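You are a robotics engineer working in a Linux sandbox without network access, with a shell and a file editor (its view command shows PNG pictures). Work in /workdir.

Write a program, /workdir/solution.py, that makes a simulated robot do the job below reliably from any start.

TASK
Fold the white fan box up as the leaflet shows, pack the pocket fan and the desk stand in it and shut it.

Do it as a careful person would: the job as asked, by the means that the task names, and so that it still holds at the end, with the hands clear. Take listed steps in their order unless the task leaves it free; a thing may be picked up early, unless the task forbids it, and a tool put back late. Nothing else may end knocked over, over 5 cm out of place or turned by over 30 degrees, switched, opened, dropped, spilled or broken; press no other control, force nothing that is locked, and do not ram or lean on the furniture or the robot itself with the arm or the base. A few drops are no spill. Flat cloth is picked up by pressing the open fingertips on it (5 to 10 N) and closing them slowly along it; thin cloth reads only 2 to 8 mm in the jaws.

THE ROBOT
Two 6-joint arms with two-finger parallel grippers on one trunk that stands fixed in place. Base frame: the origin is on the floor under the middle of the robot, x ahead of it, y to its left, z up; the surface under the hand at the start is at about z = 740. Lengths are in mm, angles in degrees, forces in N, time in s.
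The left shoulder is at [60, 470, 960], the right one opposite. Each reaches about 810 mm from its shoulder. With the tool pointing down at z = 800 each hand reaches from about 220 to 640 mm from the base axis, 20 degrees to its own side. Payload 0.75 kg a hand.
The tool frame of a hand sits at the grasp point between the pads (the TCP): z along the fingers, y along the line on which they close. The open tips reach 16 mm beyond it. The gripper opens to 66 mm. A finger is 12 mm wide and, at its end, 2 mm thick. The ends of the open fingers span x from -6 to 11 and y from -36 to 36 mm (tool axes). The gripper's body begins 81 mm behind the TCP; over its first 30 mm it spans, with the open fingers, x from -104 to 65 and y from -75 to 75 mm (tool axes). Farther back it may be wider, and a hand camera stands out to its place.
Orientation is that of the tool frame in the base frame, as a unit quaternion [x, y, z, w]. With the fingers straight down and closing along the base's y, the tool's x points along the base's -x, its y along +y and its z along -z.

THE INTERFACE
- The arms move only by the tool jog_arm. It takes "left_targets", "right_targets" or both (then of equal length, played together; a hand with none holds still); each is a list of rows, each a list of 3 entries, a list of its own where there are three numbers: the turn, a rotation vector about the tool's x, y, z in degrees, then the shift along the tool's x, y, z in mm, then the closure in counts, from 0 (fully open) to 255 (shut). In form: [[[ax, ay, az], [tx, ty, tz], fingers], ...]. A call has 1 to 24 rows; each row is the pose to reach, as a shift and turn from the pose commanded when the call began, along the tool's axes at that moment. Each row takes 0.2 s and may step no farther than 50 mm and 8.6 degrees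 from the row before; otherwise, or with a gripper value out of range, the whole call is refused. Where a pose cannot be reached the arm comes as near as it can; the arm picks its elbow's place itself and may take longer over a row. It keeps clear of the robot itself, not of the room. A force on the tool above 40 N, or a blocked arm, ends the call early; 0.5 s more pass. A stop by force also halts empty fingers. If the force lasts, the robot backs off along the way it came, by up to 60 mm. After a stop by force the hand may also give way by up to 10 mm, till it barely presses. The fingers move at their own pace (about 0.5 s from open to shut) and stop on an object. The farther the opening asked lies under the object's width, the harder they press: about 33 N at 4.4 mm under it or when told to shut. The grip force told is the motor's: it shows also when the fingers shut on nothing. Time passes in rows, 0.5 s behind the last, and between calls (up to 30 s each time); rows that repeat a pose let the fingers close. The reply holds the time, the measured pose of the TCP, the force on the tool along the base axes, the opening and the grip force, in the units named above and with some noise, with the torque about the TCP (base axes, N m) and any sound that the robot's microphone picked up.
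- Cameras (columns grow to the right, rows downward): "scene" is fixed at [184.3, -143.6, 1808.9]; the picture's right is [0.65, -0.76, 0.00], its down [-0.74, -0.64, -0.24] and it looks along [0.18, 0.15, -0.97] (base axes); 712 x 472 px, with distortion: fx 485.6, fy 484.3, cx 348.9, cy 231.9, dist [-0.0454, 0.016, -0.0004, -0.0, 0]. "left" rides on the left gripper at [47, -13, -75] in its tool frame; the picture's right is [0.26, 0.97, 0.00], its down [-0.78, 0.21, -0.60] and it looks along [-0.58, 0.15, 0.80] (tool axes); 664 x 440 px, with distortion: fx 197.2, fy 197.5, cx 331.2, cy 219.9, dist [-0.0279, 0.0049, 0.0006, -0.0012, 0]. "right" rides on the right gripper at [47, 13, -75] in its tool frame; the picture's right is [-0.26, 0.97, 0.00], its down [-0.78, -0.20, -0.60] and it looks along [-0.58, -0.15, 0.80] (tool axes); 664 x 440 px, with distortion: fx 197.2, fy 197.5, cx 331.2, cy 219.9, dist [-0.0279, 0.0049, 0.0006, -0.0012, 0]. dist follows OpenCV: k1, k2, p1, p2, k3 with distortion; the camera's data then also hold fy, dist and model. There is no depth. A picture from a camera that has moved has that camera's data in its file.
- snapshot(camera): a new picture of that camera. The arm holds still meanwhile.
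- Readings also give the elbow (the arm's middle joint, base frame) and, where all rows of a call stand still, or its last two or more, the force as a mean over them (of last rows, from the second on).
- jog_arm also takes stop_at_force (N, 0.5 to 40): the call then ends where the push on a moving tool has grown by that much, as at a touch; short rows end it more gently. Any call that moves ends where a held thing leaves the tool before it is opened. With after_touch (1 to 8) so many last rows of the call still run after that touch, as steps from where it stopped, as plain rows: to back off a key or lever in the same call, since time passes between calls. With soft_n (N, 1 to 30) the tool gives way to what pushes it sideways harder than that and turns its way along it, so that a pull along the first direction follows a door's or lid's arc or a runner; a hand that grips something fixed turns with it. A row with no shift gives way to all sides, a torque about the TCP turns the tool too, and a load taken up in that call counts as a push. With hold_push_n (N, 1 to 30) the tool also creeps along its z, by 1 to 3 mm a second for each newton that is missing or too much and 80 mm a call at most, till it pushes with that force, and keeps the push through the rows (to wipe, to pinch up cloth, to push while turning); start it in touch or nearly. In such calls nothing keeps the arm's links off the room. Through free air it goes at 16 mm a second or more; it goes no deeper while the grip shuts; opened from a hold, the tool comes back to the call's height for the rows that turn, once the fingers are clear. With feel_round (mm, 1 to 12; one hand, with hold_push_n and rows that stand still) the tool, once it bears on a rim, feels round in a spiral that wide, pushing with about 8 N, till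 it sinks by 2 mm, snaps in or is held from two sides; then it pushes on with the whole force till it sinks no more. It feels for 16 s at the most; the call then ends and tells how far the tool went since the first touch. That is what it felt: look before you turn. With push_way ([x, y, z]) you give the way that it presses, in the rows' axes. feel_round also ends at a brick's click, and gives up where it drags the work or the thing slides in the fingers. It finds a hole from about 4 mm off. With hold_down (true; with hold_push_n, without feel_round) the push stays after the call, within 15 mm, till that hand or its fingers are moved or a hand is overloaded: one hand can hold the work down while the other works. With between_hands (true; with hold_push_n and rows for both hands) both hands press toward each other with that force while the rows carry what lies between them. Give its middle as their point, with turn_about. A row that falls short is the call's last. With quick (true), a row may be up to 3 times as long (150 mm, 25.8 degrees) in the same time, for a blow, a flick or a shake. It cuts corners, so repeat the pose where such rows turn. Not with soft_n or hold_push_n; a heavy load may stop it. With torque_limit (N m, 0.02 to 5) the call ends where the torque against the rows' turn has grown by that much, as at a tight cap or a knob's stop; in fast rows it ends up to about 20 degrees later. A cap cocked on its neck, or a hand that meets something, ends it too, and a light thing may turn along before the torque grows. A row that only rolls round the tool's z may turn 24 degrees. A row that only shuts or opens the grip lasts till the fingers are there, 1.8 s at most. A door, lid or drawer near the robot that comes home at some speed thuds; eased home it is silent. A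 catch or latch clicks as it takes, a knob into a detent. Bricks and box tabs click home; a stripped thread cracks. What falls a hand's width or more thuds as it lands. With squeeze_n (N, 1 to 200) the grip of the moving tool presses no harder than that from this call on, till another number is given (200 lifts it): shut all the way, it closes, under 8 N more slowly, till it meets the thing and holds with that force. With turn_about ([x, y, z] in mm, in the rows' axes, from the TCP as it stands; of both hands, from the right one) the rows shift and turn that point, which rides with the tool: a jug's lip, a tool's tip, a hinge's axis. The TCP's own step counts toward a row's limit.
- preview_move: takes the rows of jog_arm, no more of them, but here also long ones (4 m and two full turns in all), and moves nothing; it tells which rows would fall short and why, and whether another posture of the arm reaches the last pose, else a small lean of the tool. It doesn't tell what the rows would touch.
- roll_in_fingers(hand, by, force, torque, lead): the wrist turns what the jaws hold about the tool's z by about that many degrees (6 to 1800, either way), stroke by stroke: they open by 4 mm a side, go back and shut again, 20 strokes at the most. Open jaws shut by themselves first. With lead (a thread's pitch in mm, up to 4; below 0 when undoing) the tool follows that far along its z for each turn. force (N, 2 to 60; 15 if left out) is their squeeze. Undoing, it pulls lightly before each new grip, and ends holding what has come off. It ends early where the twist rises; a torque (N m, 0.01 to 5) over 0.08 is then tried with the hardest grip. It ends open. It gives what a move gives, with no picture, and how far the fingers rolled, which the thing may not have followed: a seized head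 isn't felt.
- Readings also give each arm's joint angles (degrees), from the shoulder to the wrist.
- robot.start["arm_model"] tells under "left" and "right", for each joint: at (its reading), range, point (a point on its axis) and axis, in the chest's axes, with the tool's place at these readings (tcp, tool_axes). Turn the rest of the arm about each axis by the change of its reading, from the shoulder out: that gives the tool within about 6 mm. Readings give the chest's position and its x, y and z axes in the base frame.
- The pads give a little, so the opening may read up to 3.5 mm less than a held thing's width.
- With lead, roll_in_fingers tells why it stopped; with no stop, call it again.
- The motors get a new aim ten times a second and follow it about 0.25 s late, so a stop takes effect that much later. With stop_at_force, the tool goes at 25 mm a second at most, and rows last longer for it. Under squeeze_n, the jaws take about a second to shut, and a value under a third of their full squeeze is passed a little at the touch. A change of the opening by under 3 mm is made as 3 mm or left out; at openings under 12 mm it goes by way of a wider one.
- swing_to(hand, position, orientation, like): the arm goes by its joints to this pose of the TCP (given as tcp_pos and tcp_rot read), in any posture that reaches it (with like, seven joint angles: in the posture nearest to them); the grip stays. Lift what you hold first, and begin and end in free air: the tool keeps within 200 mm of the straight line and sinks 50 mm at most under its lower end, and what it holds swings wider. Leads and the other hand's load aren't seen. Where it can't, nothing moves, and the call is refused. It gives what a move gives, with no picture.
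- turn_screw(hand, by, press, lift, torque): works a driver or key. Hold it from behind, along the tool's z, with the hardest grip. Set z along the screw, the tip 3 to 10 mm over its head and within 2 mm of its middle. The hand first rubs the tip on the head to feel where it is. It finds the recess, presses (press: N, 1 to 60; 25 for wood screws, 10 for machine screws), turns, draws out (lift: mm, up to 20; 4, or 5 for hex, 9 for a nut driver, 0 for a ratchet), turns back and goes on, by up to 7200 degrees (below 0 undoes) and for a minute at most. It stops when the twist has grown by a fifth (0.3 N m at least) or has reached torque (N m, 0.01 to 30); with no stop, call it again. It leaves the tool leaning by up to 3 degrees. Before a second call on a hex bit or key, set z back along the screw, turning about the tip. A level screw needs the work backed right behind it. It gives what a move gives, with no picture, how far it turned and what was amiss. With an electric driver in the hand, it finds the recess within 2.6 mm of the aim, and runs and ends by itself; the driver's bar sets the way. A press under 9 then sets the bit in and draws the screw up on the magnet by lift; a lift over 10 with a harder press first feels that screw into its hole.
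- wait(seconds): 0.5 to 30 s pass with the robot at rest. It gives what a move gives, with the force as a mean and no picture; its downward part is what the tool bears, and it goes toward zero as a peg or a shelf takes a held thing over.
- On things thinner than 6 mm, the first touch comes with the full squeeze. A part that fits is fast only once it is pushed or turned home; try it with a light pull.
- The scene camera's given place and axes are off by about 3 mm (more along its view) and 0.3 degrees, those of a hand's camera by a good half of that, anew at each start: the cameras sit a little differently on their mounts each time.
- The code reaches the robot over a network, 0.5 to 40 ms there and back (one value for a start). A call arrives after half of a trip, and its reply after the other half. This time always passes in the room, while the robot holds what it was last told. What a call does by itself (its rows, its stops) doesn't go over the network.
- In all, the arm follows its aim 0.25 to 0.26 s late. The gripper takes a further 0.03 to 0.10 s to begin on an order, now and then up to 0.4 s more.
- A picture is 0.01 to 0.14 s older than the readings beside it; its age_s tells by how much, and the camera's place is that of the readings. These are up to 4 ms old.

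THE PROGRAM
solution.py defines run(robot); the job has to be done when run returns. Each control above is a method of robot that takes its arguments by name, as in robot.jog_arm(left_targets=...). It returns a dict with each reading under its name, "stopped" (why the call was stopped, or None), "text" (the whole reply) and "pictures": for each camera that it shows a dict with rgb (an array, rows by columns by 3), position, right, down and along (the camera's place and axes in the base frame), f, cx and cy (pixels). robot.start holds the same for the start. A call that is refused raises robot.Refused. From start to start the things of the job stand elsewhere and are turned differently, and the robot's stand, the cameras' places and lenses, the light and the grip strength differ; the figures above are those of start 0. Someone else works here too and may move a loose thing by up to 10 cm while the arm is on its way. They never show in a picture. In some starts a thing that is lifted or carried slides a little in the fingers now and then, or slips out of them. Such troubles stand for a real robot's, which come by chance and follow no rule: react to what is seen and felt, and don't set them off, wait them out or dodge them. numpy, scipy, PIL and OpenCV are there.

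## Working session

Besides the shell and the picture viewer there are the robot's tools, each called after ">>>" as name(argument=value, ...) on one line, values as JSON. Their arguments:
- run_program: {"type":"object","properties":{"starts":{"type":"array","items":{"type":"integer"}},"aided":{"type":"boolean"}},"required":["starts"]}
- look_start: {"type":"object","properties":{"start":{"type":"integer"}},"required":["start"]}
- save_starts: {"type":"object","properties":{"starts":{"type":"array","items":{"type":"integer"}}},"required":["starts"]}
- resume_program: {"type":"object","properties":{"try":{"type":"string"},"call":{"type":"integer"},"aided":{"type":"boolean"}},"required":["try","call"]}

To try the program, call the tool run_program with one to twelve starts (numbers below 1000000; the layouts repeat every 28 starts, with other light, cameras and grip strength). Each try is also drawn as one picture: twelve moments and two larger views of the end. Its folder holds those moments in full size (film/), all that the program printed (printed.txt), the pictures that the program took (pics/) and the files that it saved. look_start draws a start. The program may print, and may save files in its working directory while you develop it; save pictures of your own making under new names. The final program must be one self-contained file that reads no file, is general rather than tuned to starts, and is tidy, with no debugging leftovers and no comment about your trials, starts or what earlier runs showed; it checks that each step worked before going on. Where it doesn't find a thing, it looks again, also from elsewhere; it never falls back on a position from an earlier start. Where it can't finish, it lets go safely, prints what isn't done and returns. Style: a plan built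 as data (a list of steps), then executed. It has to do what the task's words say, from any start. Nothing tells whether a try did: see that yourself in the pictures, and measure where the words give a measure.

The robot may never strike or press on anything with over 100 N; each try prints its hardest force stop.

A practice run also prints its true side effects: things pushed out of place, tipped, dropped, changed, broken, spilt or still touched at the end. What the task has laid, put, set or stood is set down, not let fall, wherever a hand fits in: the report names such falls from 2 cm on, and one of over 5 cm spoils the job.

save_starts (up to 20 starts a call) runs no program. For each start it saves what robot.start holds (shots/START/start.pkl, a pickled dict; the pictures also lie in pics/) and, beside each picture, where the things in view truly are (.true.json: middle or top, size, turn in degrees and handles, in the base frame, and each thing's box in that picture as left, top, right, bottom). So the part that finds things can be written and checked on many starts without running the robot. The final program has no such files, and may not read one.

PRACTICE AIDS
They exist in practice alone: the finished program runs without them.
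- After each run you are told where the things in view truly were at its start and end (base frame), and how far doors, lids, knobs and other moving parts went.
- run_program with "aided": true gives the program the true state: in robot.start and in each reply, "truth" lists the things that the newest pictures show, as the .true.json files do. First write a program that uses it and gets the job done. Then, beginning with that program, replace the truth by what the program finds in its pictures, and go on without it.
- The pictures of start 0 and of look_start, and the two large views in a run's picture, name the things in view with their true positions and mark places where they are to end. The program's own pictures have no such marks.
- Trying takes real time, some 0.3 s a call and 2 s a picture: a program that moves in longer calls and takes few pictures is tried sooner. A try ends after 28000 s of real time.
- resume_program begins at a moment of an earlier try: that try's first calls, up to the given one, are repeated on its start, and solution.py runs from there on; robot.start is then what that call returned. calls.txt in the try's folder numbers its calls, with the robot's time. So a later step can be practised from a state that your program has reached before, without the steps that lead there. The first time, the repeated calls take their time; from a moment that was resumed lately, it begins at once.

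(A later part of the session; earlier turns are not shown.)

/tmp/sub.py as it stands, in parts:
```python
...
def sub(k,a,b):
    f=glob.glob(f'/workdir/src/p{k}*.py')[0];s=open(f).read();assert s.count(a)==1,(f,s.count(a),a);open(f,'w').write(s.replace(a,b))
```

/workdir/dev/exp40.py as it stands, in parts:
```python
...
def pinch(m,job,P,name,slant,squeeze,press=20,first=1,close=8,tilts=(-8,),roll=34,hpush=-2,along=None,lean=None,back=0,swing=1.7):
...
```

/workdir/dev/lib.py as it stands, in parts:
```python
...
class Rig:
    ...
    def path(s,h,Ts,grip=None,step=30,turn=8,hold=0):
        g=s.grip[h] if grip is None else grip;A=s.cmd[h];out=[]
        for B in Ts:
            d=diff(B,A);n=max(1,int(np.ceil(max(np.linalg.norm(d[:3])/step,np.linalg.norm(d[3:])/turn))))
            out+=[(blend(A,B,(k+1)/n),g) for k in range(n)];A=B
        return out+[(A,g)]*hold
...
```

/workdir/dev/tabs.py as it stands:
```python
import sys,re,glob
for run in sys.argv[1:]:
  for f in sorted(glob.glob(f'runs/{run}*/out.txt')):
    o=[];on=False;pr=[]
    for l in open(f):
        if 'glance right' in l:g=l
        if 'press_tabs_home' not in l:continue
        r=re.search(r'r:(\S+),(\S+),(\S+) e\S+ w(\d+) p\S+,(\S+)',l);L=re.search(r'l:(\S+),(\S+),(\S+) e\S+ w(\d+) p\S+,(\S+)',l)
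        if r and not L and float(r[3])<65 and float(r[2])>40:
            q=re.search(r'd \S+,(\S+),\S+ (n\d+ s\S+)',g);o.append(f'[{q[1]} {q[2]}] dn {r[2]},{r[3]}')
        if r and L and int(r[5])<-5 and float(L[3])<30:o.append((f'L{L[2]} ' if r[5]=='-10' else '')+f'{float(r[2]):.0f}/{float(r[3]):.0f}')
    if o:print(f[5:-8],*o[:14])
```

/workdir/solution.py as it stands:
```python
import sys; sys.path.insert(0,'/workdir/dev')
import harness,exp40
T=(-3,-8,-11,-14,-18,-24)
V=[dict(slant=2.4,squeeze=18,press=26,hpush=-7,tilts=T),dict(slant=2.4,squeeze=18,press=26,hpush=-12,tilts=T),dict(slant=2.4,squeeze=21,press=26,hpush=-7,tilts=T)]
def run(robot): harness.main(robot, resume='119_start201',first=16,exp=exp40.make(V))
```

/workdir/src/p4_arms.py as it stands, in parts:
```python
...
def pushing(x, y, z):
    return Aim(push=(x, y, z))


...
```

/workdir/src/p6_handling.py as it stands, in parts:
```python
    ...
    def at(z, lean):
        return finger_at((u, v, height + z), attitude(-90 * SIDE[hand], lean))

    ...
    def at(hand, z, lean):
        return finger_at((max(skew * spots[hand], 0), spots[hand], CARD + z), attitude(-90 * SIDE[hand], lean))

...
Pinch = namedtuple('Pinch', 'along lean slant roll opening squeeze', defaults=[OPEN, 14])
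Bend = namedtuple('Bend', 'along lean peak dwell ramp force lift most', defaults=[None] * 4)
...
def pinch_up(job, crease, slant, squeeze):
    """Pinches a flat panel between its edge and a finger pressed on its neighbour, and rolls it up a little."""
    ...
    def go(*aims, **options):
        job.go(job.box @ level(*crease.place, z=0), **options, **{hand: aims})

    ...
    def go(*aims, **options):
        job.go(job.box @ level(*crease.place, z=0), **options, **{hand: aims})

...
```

```bash
cd /workdir; cp -r src dev/src_121; python3 - <<'E'
import sys;sys.path.insert(0,'dev')
from sub import sub
sub(6,"Pinch = namedtuple('Pinch', 'along lean slant roll opening squeeze', defaults=[OPEN, 14])","Pinch = namedtuple('Pinch', 'along lean slant roll opening squeeze firm', defaults=[OPEN, 14, False])")
sub(6,"WING[0]._replace(squeeze=21), Bend(0, 5, 120, 3)","Pinch(0, 15, 2.4, 34, OPEN, 18, True), Bend(0, 5, 120, 3)")
sub(6,"""# Degrees of slant and newtons of squeeze that are added to a pinch, try after try.
PINCH_TRIES = (0, 0), (0, 4), (.6, 0), (-.5, 4)""","""# Try after try: degrees of slant and newtons of squeeze that are added to a pinch, and whether it presses firmly.
PINCH_TRIES = (0, 0, False), (0, 4, True), (-.5, 0, True), (.5, 3, False)""")
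sub(6,'''def pinch_up(job, crease, slant, squeeze):
    """Pinches a flat panel between its edge and a finger pressed on its neighbour, and rolls it up a little."""
    hand, arm, (along, lean, _, roll, opening, _) = crease.hand, job.arms[crease.hand], crease.pinch
''','''def pinch_up(job, crease, slant, squeeze, firm):
    """Pinches a flat panel between its edge and a finger pressed on its neighbour, and rolls it up a little."""
    hand, arm, (along, lean, _, roll, opening, *_) = crease.hand, job.arms[crease.hand], crease.pinch
    draw, press = (7, 26) if firm else (2, 20)
''')
sub(6,'''        go(Aim(at(slant, x, CARD + 1.5, width), None, (0, 0, -10)), Aim(at(slant, x, CARD, width), None, (0, 0, -15)),
           pushing(0, 0, -20))
''','''        go(Aim(at(slant, x, CARD + 1.5, width), None, (0, 0, -press / 2)),
           Aim(at(slant, x, CARD, width), None, (0, 0, -.75 * press)), pushing(-draw * firm, 0, -press))
''')
sub(6,"None, (-2, 0, -20)) for tilt in (-8, -roll)]","None, (-draw, 0, -press)) for tilt in (-8, -roll)]")
sub(6,"""    for slant, squeeze in PINCH_TRIES:""","""    for slant, squeeze, firm in PINCH_TRIES:""")
sub(6,"crease.pinch.slant + slant, crease.pinch.squeeze + squeeze)","crease.pinch.slant + slant, crease.pinch.squeeze + squeeze, crease.pinch.firm or firm)")
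E
grep -h "find stand ring" runs/119_*/out.txt | cut -c1-100; python3 dev/tabs.py 119 | cut -c1-220; sed -n 340,680p src/p6_handling.py
```

```text
35 find stand ring 2 0.34 510,154,0 true 502,-345,-103
557 find stand ring 1 0.24 477,-225,0 true 502,-345,-103
559 find stand ring 1 0.24 536,-225,0 true 502,-345,-103
561 find stand ring 1 0.24 536,-211,0 true 502,-345,-103
576 find stand ring 3 0.89 440,58,41 true 444,55,-62
576 find stand ring 1 0.89 440,58,41 true 444,55,-62
35 find stand ring 2 0.39 350,110,0 true 467,-378,8
615 find stand ring 1 0.23 346,-256,0 true 467,-378,8
617 find stand ring 1 0.17 347,-252,0 true 467,-378,8
619 find stand ring 1 0.13 353,-254,0 true 467,-378,8
635 find stand ring 3 0.68 346,38,41 true 346,44,50
635 find stand ring 1 0.88 350,38,41 true 346,44,50
35 find stand ring 2 0.35 206,90,0 true 458,-394,88
619 find stand ring 1 0.06 336,-259,0 true 458,-394,88
639 find stand ring 3 0.83 351,37,41 true 351,37,128
639 find stand ring 1 0.80 351,37,41 true 351,37,128
35 find stand ring 2 0.36 404,-266,0 true 410,-344,-180
590 find stand ring 1 0.47 354,-221,0 true 410,-344,-180
592 find stand ring 1 0.31 348,-253,0 true 410,-344,-180
594 find stand ring 1 0.22 348,-267,0 true 410,-344,-180
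611 find stand ring 3 0.84 443,51,40 true 436,54,-139
611 find stand ring 1 0.83 443,51,40 true 436,54,-139
35 find stand ring 2 0.37 466,14,0 true 384,-337,35
552 find stand ring 1 0.33 368,-234,0 true 384,-337,35
554 find stand ring 1 0.27 500,-245,0 true 384,-337,35
556 find stand ring 1 0.24 500,-245,0 true 384,-337,35
571 find stand ring 3 0.84 351,44,40 true 356,49,75
571 find stand ring 1 0.87 351,48,40 true 356,49,75
35 find stand ring 2 0.44 224,-40,0 true 405,-326,-73
904 find stand ring 1 0.39 348,-253,0 true 405,-326,-73
906 find stand ring 1 0.27 329,-200,0 true 405,-326,-73
908 find stand ring 1 0.23 440,-201,0 true 405,-326,-73
924 find stand ring 3 0.67 356,37,40 true 361,41,-32
924 find stand ring 1 0.85 360,37,40 true 361,41,-32
35 find stand ring 2 0.41 566,96,0 true 328,-264,-4
43 find stand ring 1 0.32 297,-188,0 true 328,-264,-4
45 find stand ring 1 0.39 297,-205,0 true 328,-264,-4
47 find stand ring 1 0.31 299,-219,0 true 328,-264,-4
614 find stand ring 1 0.11 336,-264,0 true 333,-386,-4
616 find stand ring 1 0.13 352,-262,0 true 333,-386,-4
618 find stand ring 1 0.08 332,-255,0 true 333,-386,-4
635 find stand ring 3 0.81 439,55,39 true 444,57,36
635 find stand ring 1 0.76 441,55,39 true 444,57,36
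35 find stand ring 2 0.36 204,-24,0 true 518,-313,-59
566 find stand ring 1 0.43 554,-183,0 true 518,-313,-59
568 find stand ring 1 0.37 437,-183,0 true 518,-313,-59
570 find stand ring 1 0.29 451,-201,0 true 518,-313,-59
587 find stand ring 3 0.78 445,57,40 true 444,59,-19
587 find stand ring 1 0.78 445,57,40 true 444,59,-19
35 find stand ring 2 0.35 434,-274,0 true 445,-427,-100
646 find stand ring 3 0.79 351,40,41 true 349,37,-55
646 find stand ring 1 0.79 351,36,41 true 349,37,-55
35 find stand ring 2 0.32 490,-40,0 true 287,-283,5
43 find stand ring 1 0.28 284,-167,0 true 287,-283,5
45 find stand ring 1 0.22 295,-156,0 true 287,-283,5
47 find stand ring 1 0.25 414,-196,0 true 287,-283,5
610 find stand ring 3 0.56 445,50,39 true 443,49,45
610 find stand ring 1 0.79 445,54,39 true 443,49,45
119_start196 [-0.4 n62 s0.63] dn 56.2,63.4 [-0.4 n62 s0.63] dn 56.1,64.0 [-0.4 n62 s0.63] dn 56.9,58.5 L62.6 58/56 58/56 57/55 56/54
119_start197 [1.7 n79 s0.79] dn 54.7,62.4 [1.7 n79 s0.79] dn 55.2,64.6 [1.7 n79 s0.79] dn 56.1,60.1 L59.3 57/59 57/59 56/57 56/56
119_start198 [-0.6 n85 s0.81] dn 57.5,62.8 [-0.6 n85 s0.81] dn 56.0,61.2 [-0.6 n85 s0.81] dn 58.2,60.1 L63.5 58/57 58/57 58/56 58/56 57/56 57/55 57/55 L64.2 57/56 [1.3 n76 s0.80] dn 55.0,60.0 L59.8 56/58 56/57
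119_start199 [1.9 n71 s0.65] dn 56.0,61.8 L60.5 56/59 56/59 55/58 55/57
119_start200 [-0.6 n73 s0.66] dn 55.2,62.7 [-0.6 n73 s0.66] dn 58.2,60.5 L61.0 57/57 57/56 57/55 56/54
119_start201 [1.9 n61 s0.60] dn 54.8,64.4 [1.9 n61 s0.60] dn 55.5,59.3 L58.6 56/57 54/56 54/55 54/54
119_start202 [0.0 n50 s0.50] dn 57.8,60.9 L62.2 58/58 57/57 57/56 56/55
119_start203 [-0.8 n62 s0.63] dn 56.5,64.9 [-0.8 n62 s0.63] dn 58.7,60.5 L62.7 58/56 57/56 57/55 56/54
119_start204 [-1.5 n68 s0.63] dn 57.9,60.2 L62.2 58/58 58/57 58/57 57/56 57/55
119_start205 [4.0 n51 s0.47] dn 54.2,62.6 L60.1 56/58 55/58 55/57 54/56
def crease_inner(job):
    """Bends the inner wall well over once, so that its crease gives way first when the wall is rolled."""
    path = lay_inner_over(job, 109)
    job.wait(4)
    job.go(step=10, left=[aim._replace(push=(0, 0, 0)) for aim in path[::-1]])
    job.folds.update(front=50, inner=55)
    job.lift_off('right')


def stand_front_up(job):
    """Pushes the front wall up from outside where the inner wall is bent too far to push it by, and lays a finger on that."""
    def behind(front, above=0):
        v, z = (64.1, HALF) + 45 * unit(front) + HALF * unit(front - 90)
        return Aim(finger_at((30, v, z + above), attitude(0, 5, -27), 1), OPEN, np.r_[0, 2 * unit(front + 90) * (not above)])

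    hold(job, 'right', *BASE_HOLDER)
    first = job.folds['front'] - 25
    job.go(left=[behind(first, 80)])
    job.glance('left')
    job.go(step=12, left=[behind(first, 5)])
    job.follow(4, left=[behind(front) for front in np.linspace(first + 15, 88, 5)] + [on_wall(22, 42, (-1, -3), 45)])


def roll_front(job):
    """Rolls the inner wall down behind the ears, pinches it against the front wall and presses its tabs home."""
    def closing(rim, inner, force):
        (v, z), angle = on_inner(90, rim, inner, 42)
        return on_wall(v, z, force * unit(angle + 75), min(OPEN, outer - v))

    outer = 67 if job.folds['rim'] > 20 else 76
    if job.folds['front'] < 80:
        if job.folds['rim'] + job.folds['inner'] > 100:
            stand_front_up(job)
        else:
            lay_inner_over(job, 123)
        job.folds['rim'] = 30
        path = [closing(*k) for k in ((13, 120, 6), (13, 132, 7), (18, 136, 12), (30, 132, 16), (42, 128, 19), (52, 125, 21))]
        held = job.aimed('right')
        job.follow(4, left=path, right=[Aim(held, None, np.array([0, -.7 * aim.push[1], -19])) for aim in path])
    else:
        hold(job, 'right', *BASE_HOLDER)
        job.go(left=[on_wall(25, 100)])
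        job.go(step=10, left=[on_wall(25, 10)])
    job.grip('left', 0, squeeze=28, rest=7)
    job.arms['left'].aim = job.arms['left'].angles
    job.go(rest=6, squeeze=13, left=[pushing(0, 0, 0)], right=[pushing(0, 0, -10)])
    if not 5 < job.arms['left'].width < 14:
        raise Trouble('the inner wall is not pinched against the front wall')
    job.folds.update(front=90, rim=58, inner=121)
    try:
        press_tabs_home(job)
    finally:
        job.folds['rim'] = job.folds['rim'] if 'front' in job.fixed else 33


def press_tabs_home(job):
    """With the left hand pinching the rolled wall, presses on its top, at last with both hands."""
    def right_at(z, v):
        return Aim(pose([-70, v, z], attitude(90, 26, -27)), 0)

    def press(right, left):
        job.go(rest=3, right=[pushing(0, 0, -right)], left=[pushing(0, 0, -left)])

    def pinched_off():
        return (inv(job.box) @ job.arms['left'].tip())[1, 3] - 60.3

    clicks, aim = job.clicks, 57.3
    for _ in range(4):
        job.lift_off('right', height=80)
        job.go(right=[right_at(95, -10)._replace(width=OPEN)])
        job.box = job.box @ pose([0, pinched_off(), 0])
        job.glance('right', held=True)
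        v = aim + pinched_off() / 2
        job.go(right=[right_at(80, -10), right_at(80, v)])
        job.go(step=6, right=[right_at(67, v)])
        job.settle('right')
        job.go(step=6, right=[right_at(59, v)])
        for forces in ((10, 8), (18, 16), (24, 21), (27, 25), (29, 27), (29, 27), (29, 27)):
            press(*forces)
            slid_off = job.arms['right'].lag()[2] > 12
            if slid_off or job.clicks > clicks:
                break
        if job.clicks > clicks and not slid_off:
            break
        aim += 2.5 if slid_off else -2
        press(10, 8)
        job.go(step=6, left=[pushing(0, 0, 0)], right=[pushing(0, 0, 0), right_at(76, v - 8 * slid_off)])
    if job.clicks == clicks:
        raise Trouble('the tabs did not click home')
    job.fix(front=90, rim=90, inner=90)
    job.go(left=[pushing(0, 0, 0)])
    job.grip('left', 30)
    job.go(step=12, left=[job.risen('left', 70), Aim(pose([55, RIM_V - 2, 70], attitude(0, 5)), 0)], rest=2)
    job.go(step=5, left=[pose([55, RIM_V - 2, RIM_Z], attitude(0, 5))])
    for forces in ((25, 12), (27, 20), (27, 23)):
        press(*forces)
    job.lift_off(*HANDS)


# ---------------------------------------------------------------- packing

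# The hand, where it grips along the thing and how high, the width there, and how far the folding
# needs the table on that hand's side.
Packing = namedtuple('Packing', 'hand grip_at height width room')
PACKING = {'fan': Packing('left', 12, 6, 30, 220), 'stand': Packing('right', 0, 6, 46, 290)}
# How far before and above its grip a hand stops to look at the thing.
APPROACH = (45, 110), (15, 62), (0, 28)
FLAP_V = 52


def take(job, name, least_lean=15):
    """Grips a thing where it lies; returns the hand's pose in the thing's frame."""
    (hand, grip_at, height, width, _), arm = PACKING[name], job.arms[PACKING[name].hand]

    def grasp_at(facing, lean):
        return pose([grip_at, 0, height], attitude(facing - job.places[name][2], lean))

    def near(back, up, facing, lean):
        return pose([*(-back * unit(facing)), up]) @ level(*job.places[name]) @ grasp_at(facing, lean)

    def still_there(back, up):
        job.go(np.eye(4), **{hand: [Aim(near(back, up, *way), OPEN)]})
        return job.still_lies(name, hand, close=up < 50)

    for _ in range(5):
        facings = [wrap(job.places[name][2] + 20, 90) - 20] if name == 'fan' else [50, 75, 20, 100, 125, 150]
        ways = [(facing, lean) for lean in span(least_lean, 50, 5) for facing in facings]
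        job.go(**{hand: [job.risen(hand, 110)]})
        way = next((way for way in ways if job.can_pass(hand, [near(*at, *way) for at in (*APPROACH, (0, 0), (0, 110))])), ways[0])
        if all(still_there(*at) for at in APPROACH):
            break
    else:
        raise Trouble(f'the {name} does not stay in one place')
    grasp, frame = grasp_at(*way), level(*job.places[name])
    job.go(frame, step=15, **{hand: [pose([0, 0, 26]) @ grasp]})
    job.settle(hand)
    job.go(frame, step=10, **{hand: [grasp]})
    job.grip(hand, 0, squeeze=25, rest=7)
    if abs(arm.width - width + 1.5) > 5:
        raise Trouble(f'the {name} is not between the fingers')
    return grasp


def set_down(job, name, goal):
    """Lowers a held thing till it stands, lets it go and lifts the hand; goal is the hand's pose."""
    hand, width = PACKING[name].hand, PACKING[name].width
    job.go(step=8, **{hand: [pose([0, 0, 1]) @ goal, pushing(0, 0, -4)]})
    if job.arms[hand].width < width - 8:
        raise Slipped(f'the {name} has slipped out')
    job.go(rest=3, squeeze=200, **{hand: [Aim(None, width + 9, (0, 0, 0))]})
    job.go(step=15, **{hand: [pose([0, 0, 80]) @ goal]})


def make_room(job):
    """Moves the fan and the stand outward if they lie where the blank is to be folded."""
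    for name, (hand, *_, room) in PACKING.items():
        if (SIDE[hand] * outline_of(name, job.places[name])[:, 1]).min() < room + (hand == 'left') * place_for(job, FAR)[1]:
            grasp = take(job, name)
            x, _, yaw = job.places[name]
            place = np.array([np.clip(x, 330, 480), SIDE[hand] * 390, yaw])
            goal = inv(job.box) @ level(*place) @ grasp
            job.go(step=15, **{hand: [job.risen(hand, grasp[2, 3] + 12), pose([0, 0, 12]) @ goal]})
            set_down(job, name, goal)
            job.places[name] = place


def put_in(job, name, grasp, place):
    hand, goal = PACKING[name].hand, level(*place, CARD) @ grasp
    job.go(np.eye(4), step=45, **{OTHER[hand]: [PARKED[OTHER[hand]]]})
    job.go(step=15, **{hand: [job.risen(hand, 85)]})
    job.go(step=20, **{hand: [pose([0, 0, 75]) @ goal]})
    job.glance(hand)
    set_down(job, name, goal)
    job.places[name] = place_of(job.box @ level(*place, 0))


def beside_handle(fan):
    """The middle (u, v) of the room between the fan's handle and the flap's way, and that room's width."""
    u = 45 * np.sign(unit(fan[2])[0])
    edge = fan[1] + (u - fan[0]) * np.tan(np.radians(fan[2])) + 15 / abs(unit(fan[2])[0])
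    return (u, (edge + FLAP_V) / 2), FLAP_V - edge


def pack_fan(job):
    """Lays the fan in the box aslant, with its handle toward the back, so that the stand fits beside it."""
    grasp = take(job, 'fan')
    put_in(job, 'fan', grasp, (-14, -19, -13) if grasp[0, 0] < 0 else (14, -19, 193))
    near = job.places['fan'] + grid(span(-40, 40, 10), span(-40, 40, 10), span(-30, 30, 15))
    score, job.places['fan'] = find_thing(job.survey(), 'fan', PURPLE, near)
    job.packed_fan = place_of(inv(job.box) @ level(*job.places['fan']))
    u, v, _ = outline_of('fan', job.packed_fan).T
    if score < .3 or np.abs(u).max() > 112 or v.min() < -63 or v.max() > FLAP_V or beside_handle(job.packed_fan)[1] < 54:
        raise Trouble('the fan does not lie in its place in the box')


def pack_stand(job, facing=80):
    spot = beside_handle(job.packed_fan)[0]
    lean = job.lean_for('right', 15, lambda lean: [pose([*spot, z], attitude(facing, lean)) for z in (8, 90)])
    grasp = take(job, 'stand', lean)
    put_in(job, 'stand', grasp, (*spot, facing + 180 - place_of(grasp)[2]))
    views, near = job.survey(), job.places['stand'] + grid(span(-20, 20, 10), span(-20, 20, 10), [0])
    score, job.places['stand'] = max((find_stand_on_card(some, near) for some in (views, views[-1:])), key=itemgetter(0))
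    if score < .5 or (inv(job.box) @ level(*job.places['stand']))[1, 3] > FLAP_V - 17:
        raise Trouble('the stand does not lie in its place in the box')


# ---------------------------------------------------------------- shutting

def on_lid(back, lid, r, depth):
    """(v, z) of the point r along the lid from its crease and depth toward its inside, and that inward way."""
    inward = unit(90 - back - lid)
    return (-64.1, HALF) + 52.9 * unit(180 - back) + r * unit(180 - back - lid) + depth * inward, inward


def hold_rim(job):
    hold(job, 'left', -10, RIM_V + 3, lean=50, force=20, width=30, height=RIM_Z - 1)
    job.go(left=[pushing(0, -2, -20)])


def raise_back(job, peak=65):
    """Takes the near wing and lifts the lid by it, so that the back wall stays bent a little."""
    def at(back, depth=15, width=None, force=0):
        point, inward = on_lid(back, 0, 46 + (depth - 15) * min(1, 55 / depth) - 3, depth)
        lean = min(job.folds['near wing'], 102) - 90
        R = turn([-back, 0, 0]) @ turn([0, lean, 0]) @ attitude(90, 35)
        return Aim(pose([-122 + depth * np.tan(np.radians(lean)), *point], R), width, (0, *(force * inward)))

    hold_rim(job)
    back = job.folds['back']
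    job.go(right=[at(back, 110, OPEN)])
    job.glance('right')
    job.go(right=[at(back, 55, 28)])
    job.go(step=8, right=[at(back, 15)])
    job.grip('right', 0, squeeze=25, rest=5)
    job.go(step=8, swing=4, rest=2, right=[at(a, force=2.5) for a in span(back + 5, peak + 5 * job.attempt, 5)])
    job.wait(8)
    job.go(step=10, right=[at(a) for a in np.linspace(peak, .55 * peak, 4)])
    job.grip('right', 28)
    job.go(step=15, right=[at(.55 * peak, 55), at(.55 * peak, 90)])
    job.folds['back'] = 25
    job.go(step=12, left=[pushing(0, 0, 0), job.risen('left', 120)])


def behind_lid(back, lid, push=(0, 0), lean=55):
    """The right hand's fingertips on the outside of the lid; under its end while it is still low."""
    R = attitude(90, lean)
    if back + lid < 58:
        point = on_lid(back, lid, 119.6, -HALF)[0] + 30 * unit(lean - 103) + 9.4 * R[1:, 0]
    else:
        r = np.interp(back + lid, [58, 90], [82, 60])
        point = on_lid(back, lid, r, -HALF - TIP_HALF * abs(unit(180 - back - lid - lean)[1]))[0]
    return Aim(pose([-10, *point], R), 50, np.r_[0, push])


def before_box(v, z):
    return pose([-10, v, z], attitude(-90, 50))


def shoehorn(v, z, force=0):
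    """The left hand tilted so that the outer face of one finger stands upright, with its tip at (v, z)."""
    return Aim(finger_at((-10, v, z), attitude(0, 5, -27), -1, 40), 40, np.r_[0, force * unit(195)])


def flap_tip(lid, flap):
    return on_lid(90, lid, 118.2, 0)[0] + 44.5 * unit(90 - lid - flap)


def tip_lid_over(job, last=56):
    """Pushes the back wall up and the lid over, till a push from above keeps it so without the left hand."""
    back, lid = job.folds['back'], job.folds['lid']
    hold_rim(job)
    start = behind_lid(back, lid).pose
    job.go(right=[Aim(pose([0, v, z]) @ start, 50) for v, z in ((-70, max(180 - start[2, 3], 0)), (-70, 0), (-12, 0))])
    job.go(step=10, right=[behind_lid(a, lid, 2.5 * unit(90 - a - lid)) for a in np.linspace(back, 90, 9)])
    job.follow(5, 8, right=[behind_lid(90, a, 5.5 * unit(-a)) for a in np.linspace(max(lid, 8), last, 6)])
    job.go(rest=1, left=[pushing(0, 0, -18)], right=[pushing(0, 1.5, -5.5)])
    job.go(step=12, left=[pushing(0, 0, -force) for force in (12, 7, 3, 0)] + [
        before_box(v, z) for v, z in ((75, 66), (115, 90), (110, 145))])
    job.folds['back'] = 90
    job.watch('left', {'lid': last + 1})


def tuck_flap(job, bent=110):
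    """Bends the flap in by its edge with a left finger, and lowers the lid till the flap has slid down it into the box."""
    lid, flap = job.folds['lid'], job.folds['flap']
    offset = inv(job.box) @ job.arms['right'].tip() @ inv(behind_lid(90, lid).pose)

    def lead(stages, most=6):
        tips = [flap_tip(at, angle) + (3, np.interp(angle, [flap, bent], [-14, -11])) for at, angle, _ in stages]
        right = [behind_lid(90, at, force * unit(-at) + (2, 0)) for at, _, force in stages]
        job.follow({'left': (0, 7, 3), 'right': (0, 6, most)}, left=[shoehorn(v, max(z, 47), 6.5) for v, z in tips],
                   right=[aim._replace(pose=offset @ aim.pose) for aim in right])

    v, z = flap_tip(lid, flap)
    job.go(left=[shoehorn(v + 30, z + 10), shoehorn(v + 14, z - 10)])
    job.go(step=5, left=[shoehorn(v + 3, z - 14)])
    low = np.clip(lid, 56, 62)
    lead([(low, angle, 7.5) for angle in (*np.linspace(flap + 10, bent, 6), bent)], most=0)
    if job.aimed('left')[1, 3] - (inv(job.box) @ job.arms['left'].tip())[1, 3] < -4:
        raise Trouble('the flap does not bend in')
    lead([(angle, bent, 8) for angle in np.linspace(low + 3, 68, 3)])
    if job.arms['left'].lag()[2] < -8:
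        raise Trouble('the finger that guides the flap stands on the front wall')
    lead([(angle, bent, force) for angle, force in ((70, 9), (72, 10), (75, 11), (75, 11))])
    job.go(step=4, left=[shoehorn(54, 52), shoehorn(62, 62), shoehorn(70, 72)])
    job.go(left=[before_box(110, 145)], right=[pushing(0, 1, -7)])
    job.watch('left', {'lid': 89, 'flap': 90}, {'lid': 75, 'flap': 98}, {'lid': 75, 'flap': 65})
    if job.folds['back'] + job.folds['lid'] < 170 and job.folds['flap'] < 82:
        raise Trouble('the flap is not behind the front wall')


def lid_is_home(job):
    return 'flap' in job.fixed and job.folds['back'] + job.folds['lid'] > 174


def shut_lid(job):
    job.fixed.discard('flap')
    if job.folds['back'] + job.folds['lid'] < 165:
        tip_lid_over(job)
        tuck_flap(job)
    else:
        job.go(right=[behind_lid(90, 50)])
    job.go(step=4, right=[behind_lid(90, 92, (0, -8), 45)])
    job.go(rest=3, right=[pushing(0, 0, -16)])
    job.wait(6)
    job.lift_off('right', height=150)
    job.folds.update(back=88, lid=94)
    job.fix(flap=85)
    job.wait(5)
```

```bash
cd /workdir; dev/go ""; cat solution.py
```

```text
import sys; sys.path.insert(0,'/workdir/dev')
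import harness
def run(robot): harness.main(robot, )
```

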